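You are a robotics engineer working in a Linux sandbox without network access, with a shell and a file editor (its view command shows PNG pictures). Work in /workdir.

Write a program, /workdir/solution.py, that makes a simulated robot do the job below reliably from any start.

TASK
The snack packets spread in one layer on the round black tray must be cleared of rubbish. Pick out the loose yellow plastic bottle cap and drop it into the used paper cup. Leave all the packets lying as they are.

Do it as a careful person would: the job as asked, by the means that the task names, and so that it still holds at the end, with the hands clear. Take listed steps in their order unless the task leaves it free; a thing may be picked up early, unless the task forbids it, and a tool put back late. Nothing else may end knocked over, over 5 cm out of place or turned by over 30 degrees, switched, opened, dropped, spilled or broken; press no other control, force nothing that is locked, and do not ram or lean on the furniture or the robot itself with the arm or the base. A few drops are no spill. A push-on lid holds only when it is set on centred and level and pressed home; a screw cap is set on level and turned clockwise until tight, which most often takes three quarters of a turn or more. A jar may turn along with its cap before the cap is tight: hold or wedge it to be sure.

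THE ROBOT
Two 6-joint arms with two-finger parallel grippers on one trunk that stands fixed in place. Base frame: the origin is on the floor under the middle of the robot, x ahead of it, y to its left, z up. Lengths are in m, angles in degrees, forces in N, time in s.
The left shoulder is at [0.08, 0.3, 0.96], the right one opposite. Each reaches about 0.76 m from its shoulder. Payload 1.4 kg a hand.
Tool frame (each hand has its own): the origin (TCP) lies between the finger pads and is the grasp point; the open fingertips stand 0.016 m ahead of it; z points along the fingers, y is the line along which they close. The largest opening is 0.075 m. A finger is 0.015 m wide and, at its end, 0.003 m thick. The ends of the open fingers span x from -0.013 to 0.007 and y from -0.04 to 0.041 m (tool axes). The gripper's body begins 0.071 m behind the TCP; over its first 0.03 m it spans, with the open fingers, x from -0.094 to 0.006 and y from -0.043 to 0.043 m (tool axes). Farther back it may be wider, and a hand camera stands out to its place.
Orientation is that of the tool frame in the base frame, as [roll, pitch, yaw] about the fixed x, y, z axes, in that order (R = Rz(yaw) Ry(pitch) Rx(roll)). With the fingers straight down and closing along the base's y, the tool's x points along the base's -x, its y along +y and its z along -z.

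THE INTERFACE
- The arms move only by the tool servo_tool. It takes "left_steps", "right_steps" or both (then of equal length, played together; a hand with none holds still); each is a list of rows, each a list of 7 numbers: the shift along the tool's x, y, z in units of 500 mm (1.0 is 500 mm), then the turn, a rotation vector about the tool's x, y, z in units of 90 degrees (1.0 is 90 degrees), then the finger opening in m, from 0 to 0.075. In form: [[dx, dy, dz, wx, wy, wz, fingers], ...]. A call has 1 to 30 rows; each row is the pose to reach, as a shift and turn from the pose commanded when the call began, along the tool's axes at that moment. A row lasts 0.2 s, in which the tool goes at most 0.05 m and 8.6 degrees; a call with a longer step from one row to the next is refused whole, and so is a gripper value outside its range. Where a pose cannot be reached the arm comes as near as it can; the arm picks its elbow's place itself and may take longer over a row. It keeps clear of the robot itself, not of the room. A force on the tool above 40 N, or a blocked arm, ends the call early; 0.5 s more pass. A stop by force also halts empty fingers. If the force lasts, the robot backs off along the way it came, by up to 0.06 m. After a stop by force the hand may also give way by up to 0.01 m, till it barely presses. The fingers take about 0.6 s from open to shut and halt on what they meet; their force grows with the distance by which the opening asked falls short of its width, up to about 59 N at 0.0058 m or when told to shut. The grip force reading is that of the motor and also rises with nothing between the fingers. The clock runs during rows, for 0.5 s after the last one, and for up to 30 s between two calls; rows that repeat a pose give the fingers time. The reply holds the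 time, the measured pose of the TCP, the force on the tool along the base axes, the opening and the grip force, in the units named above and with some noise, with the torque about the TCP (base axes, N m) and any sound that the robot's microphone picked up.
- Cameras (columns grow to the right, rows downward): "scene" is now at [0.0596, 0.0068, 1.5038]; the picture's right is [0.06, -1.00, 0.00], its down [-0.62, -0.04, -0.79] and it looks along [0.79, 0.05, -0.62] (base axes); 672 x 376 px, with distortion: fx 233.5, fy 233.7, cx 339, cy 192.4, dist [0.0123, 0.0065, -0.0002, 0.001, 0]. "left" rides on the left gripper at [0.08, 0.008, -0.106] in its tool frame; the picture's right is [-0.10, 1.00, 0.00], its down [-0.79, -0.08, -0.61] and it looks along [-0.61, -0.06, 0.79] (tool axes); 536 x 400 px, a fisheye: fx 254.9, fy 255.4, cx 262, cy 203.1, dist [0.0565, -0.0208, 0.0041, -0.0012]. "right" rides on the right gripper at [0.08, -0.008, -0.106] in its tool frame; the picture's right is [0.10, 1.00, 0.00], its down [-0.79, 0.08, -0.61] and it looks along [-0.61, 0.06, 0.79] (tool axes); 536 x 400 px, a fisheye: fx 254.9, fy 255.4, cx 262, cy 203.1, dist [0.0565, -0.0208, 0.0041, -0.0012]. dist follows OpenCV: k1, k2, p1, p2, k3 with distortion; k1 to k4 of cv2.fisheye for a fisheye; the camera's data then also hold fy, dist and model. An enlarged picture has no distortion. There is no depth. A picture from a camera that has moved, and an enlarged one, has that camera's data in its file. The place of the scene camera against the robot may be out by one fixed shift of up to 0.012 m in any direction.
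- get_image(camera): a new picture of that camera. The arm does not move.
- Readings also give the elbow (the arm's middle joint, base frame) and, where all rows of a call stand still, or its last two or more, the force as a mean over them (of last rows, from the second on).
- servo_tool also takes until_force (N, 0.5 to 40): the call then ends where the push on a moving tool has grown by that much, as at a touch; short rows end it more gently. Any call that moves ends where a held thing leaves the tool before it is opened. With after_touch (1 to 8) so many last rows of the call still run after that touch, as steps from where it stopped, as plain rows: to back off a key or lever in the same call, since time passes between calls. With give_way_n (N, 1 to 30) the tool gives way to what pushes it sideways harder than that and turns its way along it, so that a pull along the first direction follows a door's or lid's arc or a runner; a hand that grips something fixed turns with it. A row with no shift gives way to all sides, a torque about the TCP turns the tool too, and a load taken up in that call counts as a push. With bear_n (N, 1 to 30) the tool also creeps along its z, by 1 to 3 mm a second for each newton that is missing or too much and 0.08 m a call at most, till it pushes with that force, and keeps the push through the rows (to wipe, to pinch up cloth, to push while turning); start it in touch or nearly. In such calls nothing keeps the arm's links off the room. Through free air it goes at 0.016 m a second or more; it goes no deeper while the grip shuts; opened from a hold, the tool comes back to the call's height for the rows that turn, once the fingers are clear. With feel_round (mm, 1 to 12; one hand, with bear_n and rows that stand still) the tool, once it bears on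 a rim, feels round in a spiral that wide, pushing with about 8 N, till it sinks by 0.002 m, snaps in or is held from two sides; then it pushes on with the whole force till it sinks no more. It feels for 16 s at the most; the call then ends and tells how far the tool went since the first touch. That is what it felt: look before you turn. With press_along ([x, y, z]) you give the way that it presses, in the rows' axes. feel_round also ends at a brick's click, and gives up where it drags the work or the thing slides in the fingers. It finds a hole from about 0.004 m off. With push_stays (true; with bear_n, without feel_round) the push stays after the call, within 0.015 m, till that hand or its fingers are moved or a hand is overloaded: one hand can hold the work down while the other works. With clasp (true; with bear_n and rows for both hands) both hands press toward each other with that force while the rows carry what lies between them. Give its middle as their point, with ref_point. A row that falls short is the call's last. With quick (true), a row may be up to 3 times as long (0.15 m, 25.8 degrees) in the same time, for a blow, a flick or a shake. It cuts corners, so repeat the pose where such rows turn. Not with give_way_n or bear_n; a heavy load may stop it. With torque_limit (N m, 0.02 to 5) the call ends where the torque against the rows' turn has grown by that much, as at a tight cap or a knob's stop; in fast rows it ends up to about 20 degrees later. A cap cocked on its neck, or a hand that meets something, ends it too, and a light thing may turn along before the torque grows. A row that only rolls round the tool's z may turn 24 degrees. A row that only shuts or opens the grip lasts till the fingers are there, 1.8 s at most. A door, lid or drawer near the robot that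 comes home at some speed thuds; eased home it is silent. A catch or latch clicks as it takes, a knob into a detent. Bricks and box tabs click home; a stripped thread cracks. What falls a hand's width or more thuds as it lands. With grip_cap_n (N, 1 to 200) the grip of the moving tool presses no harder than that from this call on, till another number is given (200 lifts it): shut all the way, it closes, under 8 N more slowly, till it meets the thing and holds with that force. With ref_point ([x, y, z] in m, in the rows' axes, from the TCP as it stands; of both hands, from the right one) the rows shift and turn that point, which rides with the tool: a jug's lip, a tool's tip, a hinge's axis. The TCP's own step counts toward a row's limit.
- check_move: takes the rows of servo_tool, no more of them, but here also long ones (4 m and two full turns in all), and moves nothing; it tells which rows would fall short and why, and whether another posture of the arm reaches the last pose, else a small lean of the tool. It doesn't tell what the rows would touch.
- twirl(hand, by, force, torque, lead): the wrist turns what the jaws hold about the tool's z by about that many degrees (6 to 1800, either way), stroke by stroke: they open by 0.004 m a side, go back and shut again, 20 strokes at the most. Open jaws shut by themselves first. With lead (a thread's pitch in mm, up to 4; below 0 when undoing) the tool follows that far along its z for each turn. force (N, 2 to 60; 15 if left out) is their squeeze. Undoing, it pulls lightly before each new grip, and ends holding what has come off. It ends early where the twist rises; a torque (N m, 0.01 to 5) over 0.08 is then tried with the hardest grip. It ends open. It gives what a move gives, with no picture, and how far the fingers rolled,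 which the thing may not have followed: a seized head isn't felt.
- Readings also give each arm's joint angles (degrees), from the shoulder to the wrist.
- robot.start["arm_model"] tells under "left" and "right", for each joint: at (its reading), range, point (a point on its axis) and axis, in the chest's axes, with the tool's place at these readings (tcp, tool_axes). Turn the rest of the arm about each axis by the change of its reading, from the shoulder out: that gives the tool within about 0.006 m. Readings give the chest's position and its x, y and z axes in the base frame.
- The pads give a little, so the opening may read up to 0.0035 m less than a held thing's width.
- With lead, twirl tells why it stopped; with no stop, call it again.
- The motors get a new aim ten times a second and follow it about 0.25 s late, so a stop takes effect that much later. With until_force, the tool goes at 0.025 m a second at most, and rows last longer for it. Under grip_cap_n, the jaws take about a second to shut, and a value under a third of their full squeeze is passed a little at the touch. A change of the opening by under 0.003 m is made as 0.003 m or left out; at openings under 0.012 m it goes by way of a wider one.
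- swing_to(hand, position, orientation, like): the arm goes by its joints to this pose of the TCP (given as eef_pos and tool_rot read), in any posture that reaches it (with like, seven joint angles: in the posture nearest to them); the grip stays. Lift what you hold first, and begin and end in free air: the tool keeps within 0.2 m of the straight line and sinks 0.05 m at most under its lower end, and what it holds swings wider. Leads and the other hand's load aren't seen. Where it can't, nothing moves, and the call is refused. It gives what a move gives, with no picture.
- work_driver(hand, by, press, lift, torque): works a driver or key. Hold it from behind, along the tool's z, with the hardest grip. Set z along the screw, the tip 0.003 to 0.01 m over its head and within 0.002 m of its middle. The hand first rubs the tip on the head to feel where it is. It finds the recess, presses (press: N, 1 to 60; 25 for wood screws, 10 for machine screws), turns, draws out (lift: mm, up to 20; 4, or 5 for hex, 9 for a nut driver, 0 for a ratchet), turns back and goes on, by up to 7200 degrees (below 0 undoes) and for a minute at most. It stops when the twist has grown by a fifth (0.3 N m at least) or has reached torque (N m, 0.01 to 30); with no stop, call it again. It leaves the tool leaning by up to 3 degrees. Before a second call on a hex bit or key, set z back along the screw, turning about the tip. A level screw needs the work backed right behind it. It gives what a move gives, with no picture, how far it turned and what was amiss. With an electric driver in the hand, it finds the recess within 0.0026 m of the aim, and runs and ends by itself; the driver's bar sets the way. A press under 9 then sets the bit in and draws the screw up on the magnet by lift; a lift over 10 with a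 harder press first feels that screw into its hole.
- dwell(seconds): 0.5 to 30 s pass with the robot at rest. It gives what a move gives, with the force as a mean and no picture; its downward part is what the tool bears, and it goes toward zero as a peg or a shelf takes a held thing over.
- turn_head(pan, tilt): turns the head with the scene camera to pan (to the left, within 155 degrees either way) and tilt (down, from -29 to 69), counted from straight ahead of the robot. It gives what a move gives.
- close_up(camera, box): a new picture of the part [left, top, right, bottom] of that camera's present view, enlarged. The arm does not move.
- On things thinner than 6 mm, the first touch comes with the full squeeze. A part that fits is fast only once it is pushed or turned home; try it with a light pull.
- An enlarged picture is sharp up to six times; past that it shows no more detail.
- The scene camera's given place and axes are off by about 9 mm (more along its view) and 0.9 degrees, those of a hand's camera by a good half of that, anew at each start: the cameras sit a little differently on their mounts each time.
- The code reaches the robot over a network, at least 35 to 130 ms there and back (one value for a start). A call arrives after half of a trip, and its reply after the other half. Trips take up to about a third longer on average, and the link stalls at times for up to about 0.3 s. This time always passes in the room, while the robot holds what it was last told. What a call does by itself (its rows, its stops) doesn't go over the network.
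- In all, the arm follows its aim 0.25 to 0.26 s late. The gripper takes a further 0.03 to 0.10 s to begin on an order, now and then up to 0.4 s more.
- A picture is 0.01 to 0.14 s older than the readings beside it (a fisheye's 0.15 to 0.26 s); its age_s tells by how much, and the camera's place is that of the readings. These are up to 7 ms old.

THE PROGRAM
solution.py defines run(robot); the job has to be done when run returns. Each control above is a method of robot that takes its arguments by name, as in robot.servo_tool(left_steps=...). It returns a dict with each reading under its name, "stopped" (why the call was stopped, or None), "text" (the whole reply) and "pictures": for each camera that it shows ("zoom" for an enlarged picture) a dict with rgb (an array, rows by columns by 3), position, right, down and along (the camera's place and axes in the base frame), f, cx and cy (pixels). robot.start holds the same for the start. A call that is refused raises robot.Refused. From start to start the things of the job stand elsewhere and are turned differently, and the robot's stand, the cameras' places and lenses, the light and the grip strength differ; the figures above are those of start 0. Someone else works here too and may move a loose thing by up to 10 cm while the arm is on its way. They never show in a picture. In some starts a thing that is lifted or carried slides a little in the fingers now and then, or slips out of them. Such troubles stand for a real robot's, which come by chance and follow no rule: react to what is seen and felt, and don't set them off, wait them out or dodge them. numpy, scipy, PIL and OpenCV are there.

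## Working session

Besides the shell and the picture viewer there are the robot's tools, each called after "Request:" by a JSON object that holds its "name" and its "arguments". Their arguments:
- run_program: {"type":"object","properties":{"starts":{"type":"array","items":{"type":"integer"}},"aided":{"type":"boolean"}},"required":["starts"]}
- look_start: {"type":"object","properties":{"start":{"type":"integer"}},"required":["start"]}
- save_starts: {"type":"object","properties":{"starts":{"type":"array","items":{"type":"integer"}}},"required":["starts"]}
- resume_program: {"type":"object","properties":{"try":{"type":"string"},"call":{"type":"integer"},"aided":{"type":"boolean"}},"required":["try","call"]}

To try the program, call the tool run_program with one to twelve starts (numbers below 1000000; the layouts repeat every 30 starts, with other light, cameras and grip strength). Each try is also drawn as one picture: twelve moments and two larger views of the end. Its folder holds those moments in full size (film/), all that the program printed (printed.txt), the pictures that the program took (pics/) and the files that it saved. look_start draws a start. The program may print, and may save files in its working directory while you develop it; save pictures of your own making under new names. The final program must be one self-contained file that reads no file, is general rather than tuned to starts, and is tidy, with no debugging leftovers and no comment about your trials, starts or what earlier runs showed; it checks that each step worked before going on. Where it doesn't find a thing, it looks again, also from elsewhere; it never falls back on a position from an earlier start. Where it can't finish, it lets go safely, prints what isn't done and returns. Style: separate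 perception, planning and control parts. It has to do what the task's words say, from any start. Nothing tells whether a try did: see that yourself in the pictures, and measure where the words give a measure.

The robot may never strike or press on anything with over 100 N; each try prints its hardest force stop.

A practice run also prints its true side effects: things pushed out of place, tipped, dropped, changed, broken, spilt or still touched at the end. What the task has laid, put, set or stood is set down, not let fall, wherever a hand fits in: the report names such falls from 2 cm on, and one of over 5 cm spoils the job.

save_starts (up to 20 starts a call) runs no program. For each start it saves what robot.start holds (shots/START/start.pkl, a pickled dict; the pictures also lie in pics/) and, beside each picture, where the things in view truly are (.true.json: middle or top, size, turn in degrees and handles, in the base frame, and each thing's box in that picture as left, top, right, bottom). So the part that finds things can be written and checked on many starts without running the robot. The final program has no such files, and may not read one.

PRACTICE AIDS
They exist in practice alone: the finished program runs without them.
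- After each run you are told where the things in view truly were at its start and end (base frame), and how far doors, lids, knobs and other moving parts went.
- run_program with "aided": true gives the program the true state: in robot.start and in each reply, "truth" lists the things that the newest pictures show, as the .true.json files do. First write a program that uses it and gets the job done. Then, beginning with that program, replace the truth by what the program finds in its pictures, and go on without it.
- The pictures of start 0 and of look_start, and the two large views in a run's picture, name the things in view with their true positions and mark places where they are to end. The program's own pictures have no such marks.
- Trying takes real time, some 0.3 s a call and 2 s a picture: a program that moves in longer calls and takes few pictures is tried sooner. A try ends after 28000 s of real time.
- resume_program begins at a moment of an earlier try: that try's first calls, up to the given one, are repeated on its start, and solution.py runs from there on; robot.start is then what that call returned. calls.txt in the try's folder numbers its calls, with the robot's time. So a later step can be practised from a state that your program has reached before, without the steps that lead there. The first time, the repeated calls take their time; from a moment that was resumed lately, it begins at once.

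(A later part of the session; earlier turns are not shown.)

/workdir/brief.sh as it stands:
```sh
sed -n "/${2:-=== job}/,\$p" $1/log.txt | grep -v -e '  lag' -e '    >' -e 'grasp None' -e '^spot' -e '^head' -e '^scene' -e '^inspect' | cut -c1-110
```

```bash
cd /workdir && cat dev/p2.py dev/p3.py
```

```text
# ------------------------------------------------------------------ planning

class Reach:
    """What poses an arm can take, from the lengths and ranges of its model."""

    def __init__(self, start, side):
        model = start["arm_model"][side]
        points = np.array(model["point"]) + start["chest position"]
        axis = np.array(model["axis"][5])
        wrist = points[5] + axis * ((points[6] - points[5]) @ axis)
        upper, fore = points[3] - points[1], points[4] - points[3]
        self.base = np.r_[points[0, :2], points[1, 2]]
        self.outset = np.linalg.norm(points[1] - self.base)
        self.upper, self.fore = np.linalg.norm(upper), np.linalg.norm(fore)
        self.link = np.linalg.norm(wrist - points[4])
        self.wrist = np.array(model["tool_axes"]) @ (wrist - model["tcp"] - start["chest position"])
        self.straight = model["at"][3] - np.degrees(np.arccos(unit(upper) @ unit(fore)))
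        self.half_ranges = np.ptp(model["range"], axis=1)[4:] / 2

    def heading(self, place):
        return np.degrees(np.arctan2(place[1] - self.base[1], place[0] - self.base[0]))

    def in_plane(self, pose):
        """The arm's level direction, its wrist link's direction and the way from shoulder to that link."""
        wrist = pose.point(self.wrist)
        out = level(self.heading(wrist))
        link = unit(out * (pose.axes[:, 2] @ out) + UP * pose.axes[2, 2])
        return out, link, wrist - self.link * link - self.base - self.outset * out

    def spare(self, pose):
        """How much of the arm's length the pose leaves unused."""
        return self.upper + self.fore - np.linalg.norm(self.in_plane(pose)[2])

    def allows(self, pose, slack=0.003):
        """Whether the pose leaves this much of the arm's length spare, and the wrist free."""
        out, link, span = self.in_plane(pose)
        length = np.linalg.norm(span)
        if not 0.15 < length <= self.upper + self.fore - slack:
            return False
        bend = np.arccos((length ** 2 - self.upper ** 2 - self.fore ** 2) / (2 * self.upper * self.fore))
        fore = np.arctan2(span @ out, span[2]) + np.arcsin(self.upper * np.sin(bend) / length)
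        pitch = np.degrees(np.arctan2(link @ out, link[2]) % (2 * np.pi) - fore) - self.straight
        swerve = np.degrees(np.arcsin(pose.axes[:, 2] @ np.cross(UP, out)))
        under = out * link[2] - UP * (link @ out)
        roll = np.degrees(np.arctan2(under @ pose.axes[:, 1], under @ pose.axes[:, 0]))
        return bool(np.all(np.abs([pitch, swerve, roll]) < self.half_ranges - 2.0))

    def drawn_in(self, pose, slack=0.0005):
        """The pose, or the nearest one toward the shoulder for which the arm is long enough."""
        out = level(self.heading(pose.place))
        poses = (pose.shifted(-back * out) for back in np.arange(0.0, 0.4, 0.001))
        return next((nearer for nearer in poses if self.spare(nearer) >= slack), pose)


@dataclass
class Surroundings:
    """What the hand has to keep clear of."""
    tray: np.ndarray
    packets: list
    cup: np.ndarray

    def shifted(self, by):
        return Surroundings(self.tray + by, [np.float32(p + by[:2]) for p in self.packets], self.cup + by)

    def floor(self, place):
        """The height of the tray's floor or of the counter at a place."""
        return self.tray[2] + TRAY_FLOOR * (np.linalg.norm((place - self.tray)[..., :2], axis=-1) < TRAY_RADIUS)

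    def gaps(self, points):
        """Each point's distance from the tray's rim, the packets and the cup; below 0 inside."""
        def from_prism(beside, top):
            over = points[:, 2] - top
            outside = np.hypot(np.maximum(beside, 0.0), np.maximum(over, 0.0))
            return outside + np.minimum(np.maximum(beside, over), 0.0)

        radial = np.linalg.norm(points[:, :2] - self.tray[:2], axis=1)
        gaps = [from_prism(np.abs(radial - TRAY_RADIUS + TRAY_WALL / 2) - TRAY_WALL / 2,
                           self.tray[2] + TRAY_HEIGHT),
                from_prism(np.linalg.norm(points[:, :2] - self.cup[:2], axis=1) - CUP_RIM,
                           self.cup[2] + CUP_HEIGHT)]
        for polygon in self.packets:
            beside = np.array([-cv2.pointPolygonTest(polygon, (x, y), True) for x, y, _ in points])
            bulge = np.interp(-beside, (0.0, 0.025), (0.6, 1.0))
            gaps.append(from_prism(beside, self.tray[2] + TRAY_FLOOR + bulge * PACKET_HEIGHT))
        return np.min(gaps, axis=0)

    def free_way(self, start, end):
        """Whether the cap can slide straight from one place to another."""
        return self.gaps(np.linspace(start, end, 12)[2:]).min() > 0.8 * CAP_RADIUS

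    def room(self, points):
        """The least distance of the points from anything, the floor under them included."""
        return min(self.gaps(points).min(), (points[:, 2] - self.floor(points)).min())


def finger_points(opening):
    """Points on the outsides of the fingers, in the tool frame."""
    shape = [(0.005, 0.003, 0.016), (-0.006, 0.003, 0.016), (0.007, 0.008, 0.0), (-0.013, 0.008, 0.0),
             (0.007, 0.013, -0.02), (0.007, 0.02, -0.045), (0.006, 0.03, -0.07)]
    return np.array([(x, side * (opening / 2 + y), z) for x, y, z in shape for side in (-1, 1)])


@dataclass
class Grasp:
    pose: Pose
    opening: float
    merit: float


def reading_error(cap):
    """A small tilt of the cap, as a hand sees it, is the error of that arm's readings."""
    return cap.axes if np.linalg.norm(turn_vector(cap.axes)) < 9.0 else np.eye(3)


def plan_grasp(reach, housing, cap, around):
    """The best grasp across the cap, as steep as the arm's reach allows, or None.

    `housing` holds points on the hand camera's housing, which sinks as the hand leans.
    """
    error = reading_error(cap)
    best = None
    for swerve in (0, -10, 10, -20, 20, -35, 35, -50, 50, -70, 70, -90, 90):
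        heading = reach.heading(cap.place) + swerve
        poses = (Pose.with_point(TIP, cap.place, cap.axes @ hand_axes(heading, lean))
                 for lean in np.arange(25.0, 60.0, 0.25))
        lowest = next((pose for pose in poses if reach.allows(pose, 0.0015)), None)
        if lowest is None:
            continue
        for lift, opening in product((0.0, 0.003, 0.006), (0.066, 0.058, 0.052)):
            real = Pose.with_point(TIP, cap.place + lift * UP, error.T @ lowest.axes)
            room = around.room(real.point(housing))
            gap = around.gaps(real.point(finger_points(opening))).min()
            merit = 2.0 * min(gap, 0.004) + 0.7 * min(room, 0.01) + 0.3 * opening - lift - 1e-4 * abs(swerve)
            if room > -0.002 and (best is None or merit > best.merit):
                best = Grasp(lowest.shifted(lift * UP), opening, merit)
                best.dbg = (swerve, np.degrees(np.arccos(-real.axes[2, 2])).round(1), lift, opening, round(room * 1000, 1), round(gap * 1000, 1))  #DBG
    print("  grasp", best and best.dbg)  #DBG
    return best


def plan_touch(reach, housing, cap, around):
    """The pose that hooks a fingertip behind the cap, or else lays it on its top; or None.

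    The hand rolls its camera aside, and so reaches farther than for a grasp.
    """
    heading, error = reach.heading(cap.place), reading_error(cap)
    tips = finger_points(NARROW_OPENING)[:2]
    best, plan = -np.inf, None
    for beyond, roll in product((CAP_RADIUS + 0.007, 0.6 * CAP_RADIUS), (-45, 45, -65, 65, -85, 85)):
        place = cap.point(CAP_HEIGHT * UP) + beyond * level(heading)
        if beyond > CAP_RADIUS and around.gaps(np.array([place - CAP_MIDDLE]))[0] < 0.003:
            continue
        tip = tips[np.argmin(tips @ hand_axes(heading, 60.0, roll)[2])]
        poses = (Pose.with_point(tip, place, error @ hand_axes(heading, lean, roll))
                 for lean in np.arange(40.0, 80.0, 0.5))
        pose = next((pose for pose in poses if reach.allows(pose, 0.0015)), None)
        if pose is not None:
            hand = Pose.with_point(tip, place, error.T @ pose.axes).point(np.vstack([housing, BODY]))
            room = min(around.room(hand - back * level(heading)) for back in np.arange(0.0, 0.09, 0.015))
            if room > 0.004 and beyond + min(room, 0.02) > best:
                best, plan = beyond + min(room, 0.02), pose
                plan.dbg = (beyond, roll, round(room * 1000, 1))  #DBG
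    return plan


def plan_spot(around, near, hands, suits):
    """The free spot nearest to the pose `near` that `suits`, and where all these hands can grasp the cap."""
    steps = np.arange(-0.3, 0.301, 0.01)
    spots = near.place + np.array(sorted(product(steps, steps, [0.0]), key=np.linalg.norm))
    spots[:, 2] = around.floor(spots)
    on_counter = spots[:, 0] > around.tray[0] - TRAY_RADIUS + 2.5 * CAP_RADIUS
    for spot in filter(suits, spots[on_counter & (around.gaps(spots) > 2.0 * CAP_RADIUS)]):
        beyond = [Pose(spot + 0.012 * level(hand.reach.heading(spot)), near.axes) for hand in hands]
        if all(plan_grasp(hand.reach, hand.housing, cap, around) for hand, cap in zip(hands, beyond)):
            return spot
    return None


def above(reach, pose, height):
    """The pose on the way down to a grasp at this height; the way slants, to stay within reach."""
    return reach.drawn_in(pose.shifted(height * (UP - 0.5 * level(reach.heading(pose.place)))), 0.002)


def plan_view(reach, place):
    """A pose high over a place from which the hand's camera sees it."""
    heading = reach.heading(place)
    pose = Pose(place + 0.15 * UP - 0.06 * level(heading), hand_axes(heading, 40.0))
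    return reach.drawn_in(pose, 0.004)


def plan_drop(reach, held, cup, height):
    """The steepest pose that puts the point `held` (tool frame) this high over the cup, or None."""
    heading = reach.heading(cup)
    for short, lean in product((0.0, 0.004, 0.008), np.arange(45.0, 108.0, 1.0)):
        place = cup + (CUP_HEIGHT + height) * UP - short * level(heading)
        pose = Pose.with_point(held, place, hand_axes(heading, lean))
        if reach.allows(pose):
            return pose
    return None


def plan_inspection(reach, lens, cup):
    """A pose, well above the rim, from which a shut hand's camera sees the cup's bottom, or None."""
    heading = reach.heading(cup)
    best, plan = np.inf, None
    for swerve, lean, roll in product((0, -20, 20), range(10, 71, 10), (0, -90, 90, -105, 105, -115, 115)):
        axes = hand_axes(heading + swerve, lean, roll)
        for slant, height in product((0.0, 0.1, 0.2, 0.3, 0.4), (0.28, 0.32, 0.36)):
            pose = Pose.with_point(lens.place, cup + height * (UP - slant * level(heading)), axes)
            right, down, _ = unit(lens.local(pose.local(cup)))
            in_sight = abs(right) < 0.72 and -0.55 < down < (0.1 if abs(right) > 0.45 else -0.15)
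            cost = 3.0 * slant + np.hypot(right, down) + abs(swerve) / 100.0 + abs(roll) / 1000.0
            if (cost < best and in_sight and reach.allows(pose, 0.005)
                    and pose.point(finger_points(NARROW_OPENING))[:, 2].min() > cup[2] + CUP_HEIGHT + 0.07):
                best, plan = cost, pose
                pose.dbg = (swerve, lean, roll, slant, height, right, down)  #DBG
    return plan


def plan_line(reach, start, goal, stride):
    """Poses along the straight way to the goal, a row's length apart and all within reach."""
    shift, rotation = goal.place - start.place, turn_vector(goal.axes @ start.axes.T)
    count = int(max(1, np.ceil(np.linalg.norm(shift) / stride), np.ceil(np.linalg.norm(rotation) / 5.0)))
    return [reach.drawn_in(Pose(start.place + shift * part, turn(rotation * part) @ start.axes))
            for part in np.arange(1, count + 1) / count]


# ------------------------------------------------------------------- control

class Camera:
    """Takes whole and enlarged pictures; `shift` is the known error of its place."""

    def __init__(self, robot, name):
        self.robot, self.name = robot, name
        self.picture = robot.start["pictures"][name]
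        self.shift = np.zeros(3)

    def look(self):
        self.picture = self.robot.get_image(camera=self.name)["pictures"][self.name]
        return View(self.picture, self.shift)

    def enlarged(self, points):
        """The picture of the part of the last whole view that holds these points."""
        view = View(self.picture, self.shift)
        pixels, size = view.project(points), np.array([view.width, view.height])
        half = size * np.clip((np.ptp(pixels, axis=0) / size).max(), 1 / 6, 0.9) / 2
        middle = np.clip((pixels.min(axis=0) + pixels.max(axis=0)) / 2, half, size - half)
        box = [int(edge) for edge in np.r_[middle - half, middle + half]]
        return self.robot.close_up(camera=self.name, box=box)["pictures"]["zoom"]

    def look_at(self, place, radius, height):
        """An enlarged view of an upright cylinder that stands at a place."""
        return View(self.enlarged(place + rings([(radius, 0.0), (radius, height)], 12)), self.shift)


class Arm:
    """One arm: `aim` is the pose last commanded and `pose` the one read."""

    def __init__(self, robot, side):
        self.robot, self.side = robot, side
        self.reach = Reach(robot.start, side)
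        self.camera = Camera(robot, side)
        self.read(robot.start)
        self.aim = self.pose
        self.rest = Pose(self.reach.base + (0.38, 0.0, 0.17), hand_axes(0.0, 60.0))
        self.fingers = FULL_OPENING
        self.unfolded = False
        view = View(self.camera.picture)
        self.lens = Pose(self.pose.local(view.place), self.pose.axes.T @ view.axes.T)

    @property
    def housing(self):
        """Points on the side of the camera's housing that faces away from the hand (tool frame)."""
        face = np.array(list(product((-0.013, 0.0, 0.013), [-0.013], np.linspace(-0.028, -0.002, 5))))
        return self.lens.point(self.camera.shift + face)

    def read(self, reply):
        axes = Rotation.from_euler("xyz", reply[f"{self.side}_tool_rot"], degrees=True).as_matrix()
        self.pose = Pose(np.array(reply[f"{self.side}_eef_pos"]), axes)
        self.opening = reply[f"{self.side}_opening"]
        self.joints = reply[f"{self.side}_joint angles"]

    def play(self, poses, **options):
        """Send the hand through these poses, one to a row."""
        for first in range(0, len(poses), 30):
            batch = poses[first:first + 30]
            rows = [np.r_[self.aim.local(pose.place) / 0.5, turn_vector(self.aim.axes.T @ pose.axes) / 90.0,
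                          self.fingers].tolist() for pose in batch]
            reply = self.robot.servo_tool(**{f"{self.side}_steps": rows}, **options)
            self.read(reply)
            print("      lag", ((self.pose.place - batch[-1].place) * 1000).round(1), turn_vector(self.pose.axes @ batch[-1].axes.T).round(1))  #DBG
            self.aim = self.pose if reply["stopped"] else batch[-1]
            if reply["stopped"]:
                raise Interrupted(f"the {self.side} arm was stopped: {reply['stopped']}")

    def move(self, goal, stride=0.025):
        poses = plan_line(self.reach, self.aim, goal, stride)
        self.play(poses + poses[-1:])

    def swing(self, goal):
        """Go to a pose in free air; this also fixes `aim` exactly, whatever went before."""
        angles = Rotation.from_matrix(goal.axes).as_euler("xyz", degrees=True)
        reply = self.robot.swing_to(hand=self.side, position=goal.place.tolist(),
                                    orientation=angles.tolist(), like=self.joints)
        self.read(reply)
        self.aim = self.pose if reply["stopped"] else goal

    def set_fingers(self, opening):
        self.fingers = opening
        self.play([self.aim] * 4, grip_cap_n=GRIP_FORCE)

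    def holds(self):
        return self.fingers == 0.0 and self.opening > CAP_HEIGHT / 2

    def rise(self, z):
        """Go up and a little back until the hand is at least this high."""
        if self.aim.place[2] < z:
            self.move(above(self.reach, self.aim, z - self.aim.place[2]), 0.015)

    def stand_by(self):
        """Wait high up and near the body, out of the head camera's way."""
        self.move(self.rest, 0.035)
        self.swing(self.rest)

    def unfold(self):
        """Before its first use, lift the hand over the counter's edge."""
        if not self.unfolded:
            self.move(self.aim.shifted(0.1 * UP), 0.04)
            self.stand_by()
            self.unfolded = True

    def calibrate_camera(self):
        """Set the hand's camera true by the fingertips, unless that has been done."""
        if self.camera.shift.any():
            return
        for lean in (60.0, 75.0, 45.0):
            self.move(Pose(self.aim.place, hand_axes(0.0, lean)))
            self.camera.look()
            pictures, openings = [], []
            for opening in (0.03, FULL_OPENING):
                self.set_fingers(opening)
                pictures.append(self.camera.enlarged(self.pose.point([TIP - (0, 0.06, 0), TIP + (0, 0.06, 0)])))
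                openings.append(self.opening)
            shift = find_camera_shift(pictures, openings, self.pose)
            if shift is not None:
                self.camera.shift = shift
                return
        raise Failed(f"the {self.side} hand's camera does not show its fingertips")

    def see_cap(self, near, radius, may_tilt=False):
        """The cap's pose by this hand's camera, found in the whole view and measured enlarged."""
        near = find_cap(self.camera.look(), near, radius, may_tilt) or near
        cap = find_cap(self.camera.look_at(near.place, 0.05, CAP_HEIGHT), near, 0.05, may_tilt)
        print("cap", *([None] if cap is None else (cap.place.round(4), turn_vector(cap.axes).round(1), (cap.local(self.pose.point(TIP)) * 1000).round(1), cap.dbg)))  #DBG
        return cap
```

```bash
cd /workdir && cat dev/p4.py; cat dev/exp4.py; cat dev/ed.py
```

```text
# ------------------------------------------------------------------- the job

class Job:
    def __init__(self, robot):
        self.robot = robot
        self.head = Camera(robot, "scene")
        self.arms = [Arm(robot, side) for side in ("left", "right")]
        self.arm = None  # the arm at work
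        self.around = None
        self.picked_at = None  # the hand's pose where it took the cap
        self.error = np.eye(3)  # the tilt error of the working arm's readings there

    def do(self):
        for _ in range(ATTEMPTS):
            try:
                self.attempt()
                return
            except Interrupted as why:
                print(f"Starting afresh: {why}.")
        raise Failed("too many attempts went wrong")

    def attempt(self):
        """One go at the job, from the state in which the last one left it."""
        self.withdraw()
        if self.holding():
            self.locate_cup()
        else:
            place = self.survey()
            if place is None:
                if self.cup_holds_cap():
                    return
                raise Failed("the cap is nowhere to be seen")
            self.pick_cap(place)
        self.drop_cap()
        self.withdraw()
        if not self.cup_holds_cap():
            raise Interrupted("the cap is not to be seen in the cup")

    def give_up(self):
        """Put the cap back if a hand holds it, and take the hand clear."""
        with suppress(Interrupted, self.robot.Refused):
            self.withdraw()
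            if self.holding():
                self.set_down(self.picked_at)
                self.withdraw()

    def holding(self):
        return self.arm is not None and self.arm.holds()

    def nearer_arm(self, place):
        return min(self.arms, key=lambda arm: np.linalg.norm(place - arm.reach.base))

    # Looking with the head.

    def head_views(self):
        """Whole views from the head: straight at the counter first, then around it."""
        for pan, tilt in ((0, 42), (25, 42), (-25, 42), (0, 28), (0, 56)):
            self.robot.turn_head(pan=pan, tilt=tilt)
            yield self.head.look()

    def survey(self):
        """Find the tray, the cup and the packets afresh; gives the cap's place, or None."""
        view, tray = self.locate_tray()
        self.around = Surroundings(tray, [], tray if self.around is None else self.around.cup)
        self.locate_cup()
        place = self.locate_cap()
        if place is not None:
            self.around.packets = find_packets(view, tray, place)
        print("scene", tray, place, self.around.cup, len(self.around.packets))  #DBG
        return place

    def locate_tray(self):
        """An enlarged view of the tray, and its place; the cap's size tells the height best."""
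        for whole in self.head_views():
            tray = find_tray(whole, np.arange(0.7, 1.1, 0.008) if self.around is None else [self.around.tray[2]])
            if tray is None:
                continue
            view = self.head.look_at(tray, TRAY_RADIUS + 0.03, TRAY_HEIGHT)
            cap = find_cap(view, Pose(tray, np.eye(3)), TRAY_RADIUS + 0.05) if self.around is None else None
            tray = find_tray(view, [tray[2] if cap is None else cap.place[2] - TRAY_FLOOR], tray, 0.26, 0.002)
            if tray is not None:
                return view, tray
        raise Failed("the tray is nowhere to be seen")

    def locate_cup(self):
        if not any(self.spot_cup(0.5) or self.spot_cup(0.2) for _ in self.head_views()):
            raise Failed("the cup is nowhere to be seen")

    def spot_cup(self, radius):
        """Look for the cup this far round its last known place, and note where it is."""
        cup = find_cup(self.head.look_at(self.around.cup, radius, CUP_HEIGHT), self.around.tray[2])
        print("head cup", cup)  #DBG
        if cup is not None:
            self.around.cup = cup
        return cup is not None

    def locate_cap(self):
        tray, cup = self.around.tray, self.around.cup
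        for _ in self.head_views():
            for near in (tray, cup, 2.0 * tray - cup, 2.0 * cup - tray):
                place = self.spot_cap(near)
                if place is not None:
                    return place
        return None

    def spot_cap(self, near):
        """The cap's place by the head camera, if it lies within a hand's length or so of `near`."""
        view = self.head.look_at(near, 0.2, CAP_HEIGHT)
        for may_tilt in (False, True):
            cap = find_cap(view, Pose(near, np.eye(3)), 0.3, may_tilt)
            if cap is None:
                continue
            floor = self.around.floor(cap.place)
            print("spot", cap.place, floor, cap.dbg)  #DBG
            if -0.03 < cap.place[2] - floor < 0.012:
                return view.at_height(view.project(cap.place), floor)
            if 0.0 < cap.place[2] - floor < PACKET_HEIGHT + 0.03:
                return cap.place
        return None

    def correct_head(self, offset):
        """Shift the head camera, and all that it has found, to agree with a hand's camera."""
        self.head.shift += View(self.head.picture).axes @ offset
        self.around = self.around.shifted(offset)

    # Taking the cap.

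    def hover_over_cap(self, place):
        """Bring the nearer hand over the cap, and make the head camera agree with that hand's."""
        arm = self.arm = self.nearer_arm(place)
        arm.unfold()
        arm.calibrate_camera()
        arm.fingers = FULL_OPENING
        arm.move(plan_view(arm.reach, place))
        cap = arm.see_cap(Pose(place, np.eye(3)), 0.16, may_tilt=True)
        if cap is None:
            raise Interrupted("the hand's camera does not show the cap")
        place = self.spot_cap(cap.place)
        if place is None:
            arm.stand_by()
            place = self.locate_cap()
            arm.move(plan_view(arm.reach, cap.place))
        if place is None or np.linalg.norm(cap.place - place) > 0.08:
            raise Interrupted("the cameras disagree about the cap's place")
        print("bias", (cap.place - place) * 1000, "tray", self.around.tray - place)  #DBG
        self.correct_head(cap.place - place)
        return cap

    def pick_cap(self, place):
        cap = self.hover_over_cap(place)
        arm = self.arm
        for height in (0.06, 0.025):
            grasp = plan_grasp(arm.reach, arm.housing, cap, self.around)
            if grasp is None:
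                self.draw_nearer(cap)
                raise Interrupted("the cap had to be drawn nearer")
            arm.move(above(arm.reach, grasp.pose, height), 0.015)
            arm.set_fingers(grasp.opening + 0.005 * (height > 0.03))
            cap = self.see_again(cap, height)
        grasp = plan_grasp(arm.reach, arm.housing, cap, self.around) or grasp
        self.close_on(cap, grasp)
        self.picked_at, self.error = arm.pose, reading_error(cap)
        arm.rise(arm.pose.place[2] + 0.07)

    def see_again(self, cap, height):
        """The cap from this height. A small shift is the readings' error, so all else shifts with it."""
        seen = self.arm.see_cap(cap, 0.12, may_tilt=height > 0.04)
        if seen is None or np.linalg.norm(seen.place - cap.place) > 0.014 + 0.3 * height:
            raise Interrupted("the cap is no longer where it was")
        self.correct_head(seen.place - cap.place)
        return seen

    def close_on(self, cap, grasp):
        """Rest the fingertips on the floor either side of the cap, see that they are there, and shut."""
        arm = self.arm
        across = grasp.pose.axes[:, 1]
        ahead = unit(np.cross(across, UP))
        goal = grasp.pose.shifted(-0.002 * UP)
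        for _ in range(4):
            arm.move(goal, 0.006)
            arm.set_fingers(2.0 * CAP_RADIUS + 0.008)
            cap = self.see_again(cap, 0.0)
            miss = cap.place + 0.0025 * ahead - arm.pose.point(TIP)
            if abs(miss @ ahead) < 0.0065 and abs(miss @ across) < 0.006 and miss[2] > -0.008:
                arm.set_fingers(0.0)
                if abs(arm.opening - 2.0 * CAP_RADIUS) < 0.005:
                    return
            arm.set_fingers(grasp.opening)
            goal = goal.shifted(0.5 * miss)
            arm.move(above(arm.reach, goal, 0.015))
        raise Interrupted("the fingers did not close on the cap")

    def draw_nearer(self, cap):
        """Slide a cap that lies too far off for a grasp toward the arm, with a fingertip."""
        arm = self.arm
        for height, opening in ((0.06, NARROW_OPENING + 0.005), (0.02, NARROW_OPENING)):
            touch = plan_touch(arm.reach, arm.housing, cap, self.around)
            if touch is None:
                raise Failed("the cap is out of reach")
            print("touch", touch.dbg)  #DBG
            arm.move(above(arm.reach, touch, height), 0.015)
            arm.set_fingers(opening)
            seen = self.see_again(cap, height)
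            touch, cap = touch.shifted(seen.place - cap.place), seen
        spot = plan_spot(self.around, Pose(cap.place, reading_error(cap)), [arm],
                         lambda spot: self.around.free_way(cap.place, spot))
        if spot is None:
            raise Failed("there is no free way to draw the cap within reach")
        print("draw to", spot)  #DBG
        pull = (spot - cap.place) * (1.0, 1.0, 0.0) - ARM_GIVE * level(arm.reach.heading(spot))
        arm.move(touch.shifted(-ARM_GIVE * UP), 0.006)
        arm.move(touch.shifted(pull - ARM_GIVE * UP), 0.005)

    # Bringing it to the cup.

    def measure_hold(self):
        """The middle of the held cap in the tool frame."""
        arm = self.arm
        axes = arm.pose.axes @ self.picked_at.axes.T @ self.error
        cap = arm.see_cap(Pose(arm.pose.point(TIP), axes), 0.04)
        return 0.6 * TIP if cap is None else arm.pose.local(cap.point(CAP_MIDDLE))

    def check_hold(self):
        if not self.holding():
            raise Interrupted("the cap has slipped out of the fingers")

    def swing_from_pick(self, place):
        """The arm's turn from where it took the cap toward a place."""
        return turn(UP * (self.arm.reach.heading(place) - self.arm.reach.heading(self.picked_at.place)))

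    def see_cup(self, near):
        """The cup's place by the working hand's camera."""
        swing = self.swing_from_pick(near)
        cup, match = fit_cup(self.arm.camera.look(), near, (0.035, 0.035, 0.025), swing @ self.error @ swing.T)
        print("cup", cup, round(match, 2))  #DBG
        if match < 0.7:
            raise Interrupted("the cup is no longer where it was")
        return cup

    def drop_cap(self):
        """Carry the cap over the cup in stages, looking at each, and let go once it is centred."""
        arm = self.arm
        self.check_hold()
        held = self.measure_hold()
        self.spot_cup(0.2)
        cup, lead = self.around.cup, np.zeros(3)
        if np.linalg.norm(cup - arm.pose.place) < 0.25:
            arm.rise(cup[2] + CUP_HEIGHT + 0.05)
        for back, height in [(0.07, 0.045), (0.0, 0.04)] + [(0.0, 0.025)] * 5:
            pose = plan_drop(arm.reach, held, cup, height)
            if pose is None:
                self.pass_on(held, cup)
                raise Interrupted("only the other hand reaches the cup")
            arm.move(pose.shifted(lead - back * level(arm.reach.heading(cup))))
            self.check_hold()
            if back:
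                held = self.measure_hold()
            cup = self.see_cup(cup)
            miss = (cup - arm.pose.point(held)) * (1.0, 1.0, 0.0)
            print("miss", miss * 1000, arm.pose.point(held)[2] - cup[2] - CUP_HEIGHT)  #DBG
            if height < 0.03 and np.linalg.norm(miss) < 0.01:
                arm.set_fingers(0.06)
                return
            if not back:
                lead += 0.5 * (pose.place - arm.pose.place) * (1.0, 1.0, 0.0)
        raise Interrupted("the cap did not come to rest over the cup")

    def pass_on(self, held, cup):
        """Set the cap down where the other hand can take it."""
        arm = self.arm
        self.around.cup = cup
        spot = plan_spot(self.around, Pose(self.picked_at.place, np.eye(3)), self.arms,
                         lambda spot: self.nearer_arm(spot + 0.03 * unit(arm.reach.base - spot)) is not arm)
        if spot is None or self.nearer_arm(cup) is arm:
            raise Failed("the cup is out of reach")
        print("pass at", spot)  #DBG
        self.withdraw()
        self.set_down(Pose.with_point(held, spot + CAP_MIDDLE, self.swing_from_pick(spot) @ self.picked_at.axes))

    def set_down(self, pose):
        arm = self.arm
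        arm.move(above(arm.reach, pose, 0.13))
        self.check_hold()
        arm.move(above(arm.reach, pose, 0.02), 0.015)
        arm.move(pose.shifted(-0.005 * UP), 0.006)
        arm.set_fingers(0.055)

    def withdraw(self):
        """Lift the working hand clear and take it to its rest."""
        arm = self.arm
        if arm is not None and arm.unfolded and arm.aim is not arm.rest:
            arm.rise(max(arm.aim.place[2] + 0.04, self.around.tray[2] + 0.15))
            arm.stand_by()

    def cup_holds_cap(self):
        """Whether the nearer hand, looking down into the cup, sees the cap there."""
        self.locate_cup()
        cup = self.around.cup
        arm = self.arm = self.nearer_arm(cup)
        pose = plan_inspection(arm.reach, arm.lens, cup)
        if pose is None:
            return False
        print("inspect", pose.dbg, pose.place)  #DBG
        arm.unfold()
        arm.fingers = NARROW_OPENING
        arm.move(pose, 0.035)
        inside = shows_cap_in_cup(arm.camera.look(), cup)
        arm.stand_by()
        return inside


def run(robot):
    job = Job(robot)
    try:
        job.do()
        print("The cap is in the cup.")
    except (Failed, robot.Refused) as why:
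        job.give_up()
        print(f"Not done: the cap has not been seen in the cup, as {why}.")


def push_cap(robot, by):
    job = Job(robot); cap = job.hover_over_cap(job.survey()); arm = job.arm
    touch = plan_touch(arm.reach, arm.housing, cap.shifted(by), job.around).shifted(-np.array(by))
    arm.move(above(arm.reach, touch, 0.03)); arm.set_fingers(NARROW_OPENING)
    seen = job.see_again(cap, 0.06); touch = touch.shifted(seen.place - cap.place - 0.008 * unit(by))
    arm.move(touch.shifted(0.008 * UP)); touch = touch.shifted(-0.028 * UP)
    arm.move(touch, 0.006); arm.move(touch.shifted(by), 0.005); arm.move(arm.aim.shifted(0.06 * UP - 0.004 * unit(by))); job.withdraw()
    return job

def push_cup(job, by):
    arm = job.arms[1]; cup = job.around.cup; arm.unfold(); arm.fingers = 0.035
    d = unit(by); h = np.degrees(np.arctan2(d[1], d[0]))
    p = Pose.with_point(TIP, cup + 0.03 * UP - 0.06 * d, hand_axes(h, 52, 0))
    arm.move(p.shifted(0.1 * UP - 0.02 * d)); arm.move(p); arm.move(p.shifted(by + 0.028 * d), 0.006); arm.move(p); arm.move(p.shifted(0.12 * UP)); arm.stand_by()

def once(job, name, nth, f):
    old = getattr(job, name); n = [0]
    def g(*a, **k):
        r = old(*a, **k); n[0] += 1
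        if n[0] == nth: print("=== harness"); f(); print("=== harness done")
        return r
    setattr(job, name, g)

def slip(job, place, lean):
    def f():
        arm = job.arm
        arm.move(Pose(np.array(place), hand_axes(arm.reach.heading(place), lean))); arm.set_fingers(0.05); arm.set_fingers(0.0)
    once(job, "spot_cup", 2, f)

def run(robot):
    global MODE
    if isinstance(MODE, list): MODE = MODE[int(robot.start["pictures"]["scene"]["f"] * 1000) % len(MODE)]
    print("MODE", MODE)
    if MODE[0] == "far": job = push_cap(robot, np.array(MODE[1]))
    else: job = Job(robot)
    if MODE[0] == "cup": once(job, "spot_cup", 2, lambda: push_cup(job, np.array(MODE[1])))
    if MODE[0] == "slip": slip(job, *MODE[1:])
    print("=== job")
    try:
        job.do(); print("The cap is in the cup.")
    except (Failed, robot.Refused) as why:
        job.give_up(); print("Not done", why)
def sub(f,a,b):
    f='/workdir/dev/'+f+'.py'; s=open(f).read(); assert s.count(a)==1,(f,a,s.count(a)); open(f,'w').write(s.replace(a,b))
def cut(f,a,b,new=''):
    f='/workdir/dev/'+f+'.py'; s=open(f).read(); i=s.index(a); j=s.index(b,i) if b else len(s); open(f,'w').write(s[:i]+new+s[j:])
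```

```bash
cd /workdir && ls runs | tail -30; for s in 33 34 35 39 40 41; do echo "--- $s"; sh brief.sh runs/020_start$s '=== harness done' | head -30; done; cat dev/off.py dev/wrap.py
```

```text
010_start16
010_start17
010_start18
010_start19
010_start8
010_start9
011_start1023
011_start122
011_start30
011_start5044
011_start61
011_start77405
012_start31
012_start37
013_start31
014_start31
014_start37
015_start37
016_start32
016_start37
017_start37
017_start38
018_start32
019_start38
020_start33
020_start34
020_start35
020_start39
020_start40
020_start41
--- 33
=== harness done
Starting afresh: the cap has slipped out of the fingers.
cap [0.6286 0.0258 0.9301] [-3.8  7.9 -0.2] [-82.6  36.7 114.1] (0.76, 0.64)
bias [-24.3877   0.2625  18.7728] tray [ 0.079   0.1124 -0.004 ]
  grasp (35, 55.5, 0.006, 0.066, 4.8, -9.0)
cap [0.63   0.0287 0.9294] [-4.3  8.5 -0.1] [-40.8   8.1  67.4] (0.65, 0.61)
  grasp (35, 47.0, 0.006, 0.066, 26.8, -12.2)
cap [0.6329 0.0304 0.93  ] [-4.3  8.5 -0.1] [-20.6   0.5  32.5] (0.67, 0.57)
  grasp (35, 47.4, 0.006, 0.066, 25.6, -12.0)
cap [0.6351 0.0297 0.9304] [-4.3  8.5 -0.1] [-2.7 -0.4  1.6] (0.72, 0.52)
cap None
cap None
cup [ 0.6824 -0.1478  0.9082] 0.95
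miss [ 86.5789 -47.182   -0.    ] 0.06277054548256987
cup [ 0.6798 -0.1406  0.9084] 0.96
miss [-0.3266  9.8595 -0.    ] 0.048133020882487706
cup [ 0.6808 -0.1439  0.9122] 0.77
miss [ 1.2293 -0.0076 -0.    ] 0.007537862335933107
in cup 0.23472306
The cap is in the cup.
--- 34
=== harness done
Starting afresh: the cap has slipped out of the fingers.
cap [0.62   0.0619 0.9233] [ 2.2  0.9 -0. ] [-59.2  32.6 133.3] (0.79, 0.54)
bias [-3.0249  0.4523  3.6297] tray [ 0.112   0.0746 -0.004 ]
  grasp (10, 38.8, 0.0, 0.066, 38.0, -1.6)
cap None
Starting afresh: the cap is no longer where it was.
cap [0.6201 0.0619 0.9235] [2.1 1.1 0.1] [-62.9  32.  137.1] (0.72, 0.51)
bias [-0.0486 -0.0145  0.1767] tray [ 0.1119  0.0761 -0.004 ]
  grasp (10, 39.0, 0.0, 0.066, 37.4, -2.6)
cap [0.6187 0.0608 0.9215] [ 1.7  0.7 -0.2] [-27.1  16.3  67.6] (0.67, 0.5)
  grasp (10, 38.2, 0.0, 0.066, 39.2, -2.7)
cap None
Starting afresh: the cap is no longer where it was.
cap [0.6197 0.0618 0.9239] [2.1 0.8 0.1] [-59.5  29.3 132.6] (0.75, 0.52)
bias [1.1428 1.2441 2.4918] tray [ 0.1134  0.0754 -0.004 ]
  grasp (10, 38.8, 0.0, 0.066, 38.0, -3.2)
cap [0.6273 0.0587 0.9177] [0.1 4.9 0.4] [-39.9  15.8  65.7] (0.64, 0.53)
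  grasp (20, 44.5, 0.0, 0.066, 23.8, -2.3)
cap None
Starting afresh: the cap is no longer where it was.
cap [0.6201 0.0617 0.923 ] [2.2 0.8 0.3] [-58.3  31.2 130.9] (0.75, 0.53)
bias [-7.3258  2.9144  5.3117] tray [ 0.1126  0.0762 -0.004 ]
  grasp (10, 38.7, 0.0, 0.066, 38.0, -3.2)
cap [0.6218 0.06   0.9206] [1.1 6.5 0.1] [-35.3  15.1  63.9] (0.57, 0.54)
  grasp (20, 45.5, 0.0, 0.066, 21.3, -2.3)
cap None
Starting afresh: the cap is no longer where it was.
cap [0.6203 0.0615 0.9233] [2.  1.  0.1] [-62.1  30.1 134.2] (0.78, 0.52)
bias [-1.2489  1.7786  2.6463] tray [ 0.1134  0.0752 -0.004 ]
--- 35
=== harness done
Starting afresh: the cap has slipped out of the fingers.
cap [0.6098 0.0862 0.9186] [0.5 1.6 0. ] [-49.4  27.1 133.4] (0.81, 0.54)
bias [-3.8711 -4.7583  2.8119] tray [ 0.1213  0.049  -0.004 ]
  grasp (35, 39.5, 0.0, 0.066, 34.8, 6.5)
cap [0.6092 0.0872 0.9163] [-1.8  8.  -0.1] [-35.8   9.3  62.6] (0.65, 0.51)
  grasp (35, 45.2, 0.0, 0.066, 21.1, 3.9)
cap None
Starting afresh: the cap is no longer where it was.
cap [0.6106 0.0856 0.918 ] [-0.1  1.4 -0.5] [-53.6  21.9 136.3] (0.85, 0.54)
bias [ 1.4321 -1.668   1.7185] tray [ 0.1228  0.0487 -0.004 ]
  grasp (35, 39.0, 0.0, 0.066, 36.0, 6.7)
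cap [0.6093 0.0875 0.9165] [-1.8  7.6 -0.4] [-34.4   8.4  61.6] (0.67, 0.51)
  grasp (35, 44.8, 0.0, 0.066, 22.3, 4.2)
cap [0.6287 0.0916 0.9178] [-1.8  7.6 -0.4] [-34.7  -0.3  24.8] (0.61, 0.57)
  grasp (35, 49.0, 0.003, 0.066, 15.0, 5.1)
cap None
Starting afresh: the cap is no longer where it was.
cap [0.6101 0.0863 0.9183] [ 0.4  1.6 -0. ] [-40.4  28.3 137.9] (0.85, 0.56)
bias [-18.5025  -5.4311   0.4507] tray [ 0.1214  0.0493 -0.004 ]
  grasp (35, 39.5, 0.0, 0.066, 34.8, 6.5)
cap None
Starting afresh: the cap is no longer where it was.
cap [0.6104 0.0857 0.9182] [0.  1.5 0. ] [-53.4  23.2 137.7] (0.89, 0.54)
bias [ 0.2521 -0.4762 -0.1087] tray [ 0.1218  0.0488 -0.004 ]
  grasp (35, 39.3, 0.0, 0.066, 35.4, 6.6)
cap [0.6088 0.0876 0.9164] [-1.9  7.9 -0.4] [-34.9   7.8  62.4] (0.68, 0.5)
  grasp (35, 44.7, 0.0, 0.066, 22.3, 4.2)
cap [0.6306 0.0931 0.9178] [-1.9  7.9 -0.4] [-37.1  -3.   20.2] (0.57, 0.54)
Starting afresh: the cap is no longer where it was.
--- 39
=== harness done
Starting afresh: the cap has slipped out of the fingers.
cap [0.6658 0.1226 0.9276] [-1.9 -0.6 -0. ] [-85.1  30.9 135.2] (0.71, 0.64)
bias [-5.2063 -5.5708  2.3415] tray [ 0.076   0.0069 -0.004 ]
  grasp (0, 40.5, 0.0, 0.066, 37.2, 10.2)
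cap [0.6665 0.1251 0.9266] [-1.9 -0.6 -0. ] [-28.3   5.3  61.2] (0.74, 0.63)
  grasp (0, 40.5, 0.0, 0.066, 37.2, 10.1)
cap [0.6662 0.1271 0.9248] [-1.9 -0.6 -0. ] [-13.3   1.1  31.7] (0.76, 0.62)
  grasp (0, 40.3, 0.0, 0.066, 37.9, 10.1)
cap [0.6661 0.1279 0.9246] [-1.9 -0.6 -0. ] [ 1.3 -2.2  0.3] (0.82, 0.6)
cap [0.6325 0.1355 0.9885] [-1.8  0.3  0. ] [0.7 0.2 0.9] (0.74, 0.59)
cap [ 0.619  -0.1117  1.0729] [-23.  -45.3 -18.9] [-0.6  1.2  1.1] (0.63, 0.58)
cup [ 0.667  -0.1555  0.9284] 0.98
miss [ 52.5945 -47.2086  -0.    ] 0.03627804423630186
cup [ 0.6645 -0.1508  0.929 ] 0.94
miss [-2.6921  2.2387 -0.    ] 0.038902352923478975
cup [ 0.6653 -0.1527  0.9261] 0.96
miss [ 0.8464 -1.0141 -0.    ] 0.0397679128324948
in cup 0.179441
The cap is in the cup.
--- 40
=== harness done
Starting afresh: the cap has slipped out of the fingers.
cap [0.6588 0.0613 0.9367] [  1.7 -16.9  -0. ] [-77.5  45.8 190.3] (0.89, 0.64)
bias [ 35.4535   6.0015 -29.6441] tray [ 0.1116  0.0797 -0.056 ]
  grasp (0, 45.9, 0.0, 0.066, 71.5, 27.2)
cap [0.6582 0.0572 0.9369] [  1.9 -16.6  -0.1] [-8.1 19.  68.8] (0.92, 0.64)
  grasp (0, 46.0, 0.0, 0.066, 71.3, 27.0)
cap [0.6573 0.0563 0.9371] [  1.9 -16.6  -0.1] [-1.5  9.4 31.3] (0.9, 0.64)
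  grasp (0, 46.0, 0.0, 0.066, 71.4, 27.0)
cap [0.6436 0.0592 0.9335] [  1.9 -16.6  -0.1] [11.5 -2.  -7. ] (0.56, 0.6)
Starting afresh: the cap is no longer where it was.
cap [0.6577 0.0592 0.9304] [ -2.  -23.7   4.3] [-24.   42.8 142.1] (0.86, 0.61)
bias [-26.89     0.4018  22.3215] tray [ 0.0834  0.0772 -0.027 ]
  grasp (-35, 44.0, 0.0, 0.066, 27.4, 3.4)
cap [0.6553 0.0557 0.9304] [ -2.1 -23.5   4.2] [ 4.1 15.4 68.1] (0.92, 0.62)
  grasp (-35, 43.8, 0.0, 0.066, 27.7, 3.6)
cap [0.6551 0.0553 0.9305] [ -2.1 -23.5   4.2] [ 1.1  7.3 29.6] (0.86, 0.62)
  grasp (-35, 43.8, 0.0, 0.066, 27.7, 3.6)
cap None
Starting afresh: the cap is no longer where it was.
cap [0.6552 0.0589 0.9279] [ -1.6 -26.    0. ] [-23.9  34.8 161.3] (0.81, 0.59)
bias [ 44.6565   5.5254 -35.5059] tray [ 0.1295  0.0797 -0.0599]
  grasp (0, 50.4, 0.0, 0.066, 64.9, 31.5)
cap [0.654  0.0565 0.9301] [ -1.6 -25.3   0. ] [ 3.4 12.5 70.1] (0.89, 0.6)
  grasp (0, 49.7, 0.0, 0.066, 66.6, 31.6)
cap [0.6538 0.056  0.9299] [ -1.6 -25.3   0. ] [ 1.8  6.5 32. ] (0.9, 0.6)
  grasp (0, 49.7, 0.0, 0.066, 66.6, 31.6)
cap [0.6537 0.056  0.9298] [ -1.6 -25.3   0. ] [1.7 1.5 2.9] (0.92, 0.59)
cap None
Not done the cup is out of reach
--- 41
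=== harness done
Starting afresh: the cap has slipped out of the fingers.
cap [0.6689 0.0558 0.9413] [ -3.7 -22.4  -0.7] [-55.   40.5 173.9] (0.88, 0.6)
bias [ 45.8472   0.2397 -34.7318] tray [ 0.1119  0.0815 -0.0604]
  grasp (0, 48.2, 0.0, 0.066, 73.7, 33.3)
cap [0.6684 0.0575 0.9415] [ -2.7 -23.1  -1. ] [-0.8  7.2 67. ] (0.89, 0.61)
  grasp (0, 48.0, 0.0, 0.066, 74.1, 32.5)
cap [0.6671 0.0574 0.9409] [ -2.7 -23.1  -1. ] [-0.7  5.  26.1] (0.92, 0.62)
  grasp (0, 47.8, 0.0, 0.066, 74.7, 32.5)
cap [0.6667 0.0586 0.9401] [ -2.7 -23.1  -1. ] [ 3.5 -0.4  3.7] (0.94, 0.61)
cap None
cap None
cup [ 0.683  -0.1708  0.8853] 0.02
Starting afresh: the cup is no longer where it was.
cap None
  grasp (0, 54.3, 0.003, 0.052, 0.6, 4.1)
  grasp (0, 45.8, 0.0, 0.066, 18.2, 5.4)
pass at [ 0.66   -0.0399  0.8797]
Starting afresh: only the other hand reaches the cup.
shift [-5.4  3.3  2.2] [ 0.2  0.3 -0.9 -0.6  0.   0.8  0.7 -0.6]
cap [ 0.675  -0.0363  0.9225] [  1.5 -29.4  -2.2] [-25.4 -53.1 150.6] (0.69, 0.57)
bias [-55.5535   1.5069  42.7625] tray [0.0645 0.1708 0.    ]
  grasp (10, 52.6, 0.0, 0.058, 8.2, -3.2)
cap [ 0.6731 -0.034   0.9267] [  1.4 -38.5  -2.5] [ 19.  -14.3  64.3] (0.65, 0.54)
  grasp (-70, 57.3, 0.006, 0.066, -1.3, 5.0)
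cap None
Starting afresh: the cap is no longer where it was.
cap [ 0.6744 -0.0374  0.9221] [ -0.  -26.7   0.4] [-43.1 -47.9 179.8] (0.75, 0.58)
bias [ 30.4896  -9.7866 -33.6191] tray [ 0.094   0.1627 -0.029 ]
  grasp (-20, 52.2, 0.0, 0.066, 34.7, 4.5)
import json,glob,time,pickle,sys
from PIL import Image
for n in ('p0','p1','p2'): exec(compile(open(f'/workdir/dev/{n}.py').read(),n,'exec'))
np.set_printoptions(precision=1,suppress=True,linewidth=200)
def pic(f):
    j=json.load(open(f[:-4]+'.json')); j['rgb']=np.array(Image.open(f).convert('RGB')); return j
def draw(v,pts,col=(0,255,0),im=None):
    im=v.rgb.astype(np.uint8).copy() if im is None else im
    for u in v.project(pts): cv2.circle(im,(int(round(u[0])),int(round(u[1]))),0,col,-1)
    return im


_run = run
class _Spy:
    def __init__(s, r): s._r = r
    def __getattr__(s, n):
        a = getattr(s._r, n)
        if n not in ("servo_tool", "swing_to", "dwell"): return a
        def f(**k):
            r = a(**k)
            side = k.get("hand") or ("left" if "left_steps" in k else "right")
            extra = [l for l in r["text"].split("\n") if not l.startswith(("left_", "right_", "chest", "head", "clock", "left joints", "right joints"))]
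            lid = [(t["centre"], t.get("tilt")) for t in r.get("truth", []) if t["name"] == "lid"]
            print(f"    > {r['clock']} {side[0]}", r[side + "_eef_pos"], "F", r[side + "_wrist_force"], r[side + "_opening"], r[side + "_gripper_force"], r["stopped"] or "", extra or "", lid or "")
            return r
        return f
def run(robot):
    import contextlib, traceback
    np.set_printoptions(precision=4, suppress=True, linewidth=200, legacy="1.25")
    with open("log.txt", "w") as f, contextlib.redirect_stdout(f):
        try: _run(_Spy(robot))
        except Exception: traceback.print_exc(file=f)
    print(open("log.txt").read().strip().split("\n")[-1][:200])
```

```bash
cd /workdir && ls runs/020_start34/pics | grep png | head -60 | tr '\n' ' '; echo; ls runs/020_start40/pics | grep png | head -60 | tr '\n' ' '; cat mont.py
```

```text
000_left.png 000_right.png 000_scene.png 002_scene.png 003_zoom.png 005_scene.png 006_zoom.png 008_scene.png 009_zoom.png 015_left.png 018_zoom.png 020_zoom.png 022_left.png 023_zoom.png 024_zoom.png 028_left.png 029_zoom.png 032_left.png 033_zoom.png 037_left.png 038_zoom.png 042_left.png 043_zoom.png 044_zoom.png 057_scene.png 058_zoom.png 060_scene.png 061_zoom.png 063_scene.png 064_zoom.png 066_left.png 067_zoom.png 068_zoom.png 073_scene.png 074_zoom.png 079_left.png 080_zoom.png 086_scene.png 087_zoom.png 089_scene.png 090_zoom.png 092_scene.png 093_zoom.png 095_left.png 096_zoom.png 097_zoom.png 102_scene.png 103_zoom.png 108_left.png 109_zoom.png 112_left.png 114_zoom.png 120_scene.png 121_zoom.png 123_scene.png 124_zoom.png 126_scene.png 127_zoom.png 129_left.png 130_zoom.png 
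000_left.png 000_right.png 000_scene.png 002_scene.png 003_zoom.png 005_scene.png 006_zoom.png 008_scene.png 009_zoom.png 015_left.png 017_zoom.png 020_zoom.png 022_left.png 023_zoom.png 024_zoom.png 028_left.png 029_zoom.png 032_left.png 033_zoom.png 037_left.png 038_zoom.png 042_left.png 043_zoom.png 044_zoom.png 057_scene.png 058_zoom.png 060_scene.png 061_zoom.png 063_scene.png 064_zoom.png 066_left.png 067_zoom.png 068_zoom.png 072_left.png 073_zoom.png 076_left.png 077_zoom.png 081_left.png 082_zoom.png 088_scene.png 089_zoom.png 091_scene.png 092_zoom.png 094_scene.png 095_zoom.png 097_left.png 098_zoom.png 099_zoom.png 103_left.png 104_zoom.png 107_left.png 108_zoom.png 112_left.png 113_zoom.png 119_scene.png 120_zoom.png 122_scene.png 123_zoom.png 125_scene.png 126_zoom.png import sys
from PIL import Image, ImageDraw
out=sys.argv[1]; cols=int(sys.argv[2]); sc=float(sys.argv[3]); fs=sys.argv[4:]
ims=[Image.open(f).convert('RGB') for f in fs]
ims=[i.resize((int(i.width*sc),int(i.height*sc)),Image.LANCZOS) for i in ims]
w=max(i.width for i in ims); h=max(i.height for i in ims)
M=Image.new('RGB',(w*cols,h*((len(ims)+cols-1)//cols)))
for k,i in enumerate(ims):
    ImageDraw.Draw(i).text((3,3),'/'.join(fs[k].split('/')[-3::2]),fill=(255,0,255))
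    M.paste(i,((k%cols)*w,(k//cols)*h))
M.save(out)
```

```bash
cd /workdir && A=runs/020_start34/pics; B=runs/020_start40/pics; python3 mont.py /tmp/m.png 3 0.7 $A/058_zoom.png $A/067_zoom.png $A/080_zoom.png $A/109_zoom.png $A/114_zoom.png $A/033_zoom.png $B/058_zoom.png $B/067_zoom.png $B/073_zoom.png $B/077_zoom.png $B/082_zoom.png $B/113_zoom.png
```

```text
(no output)
```

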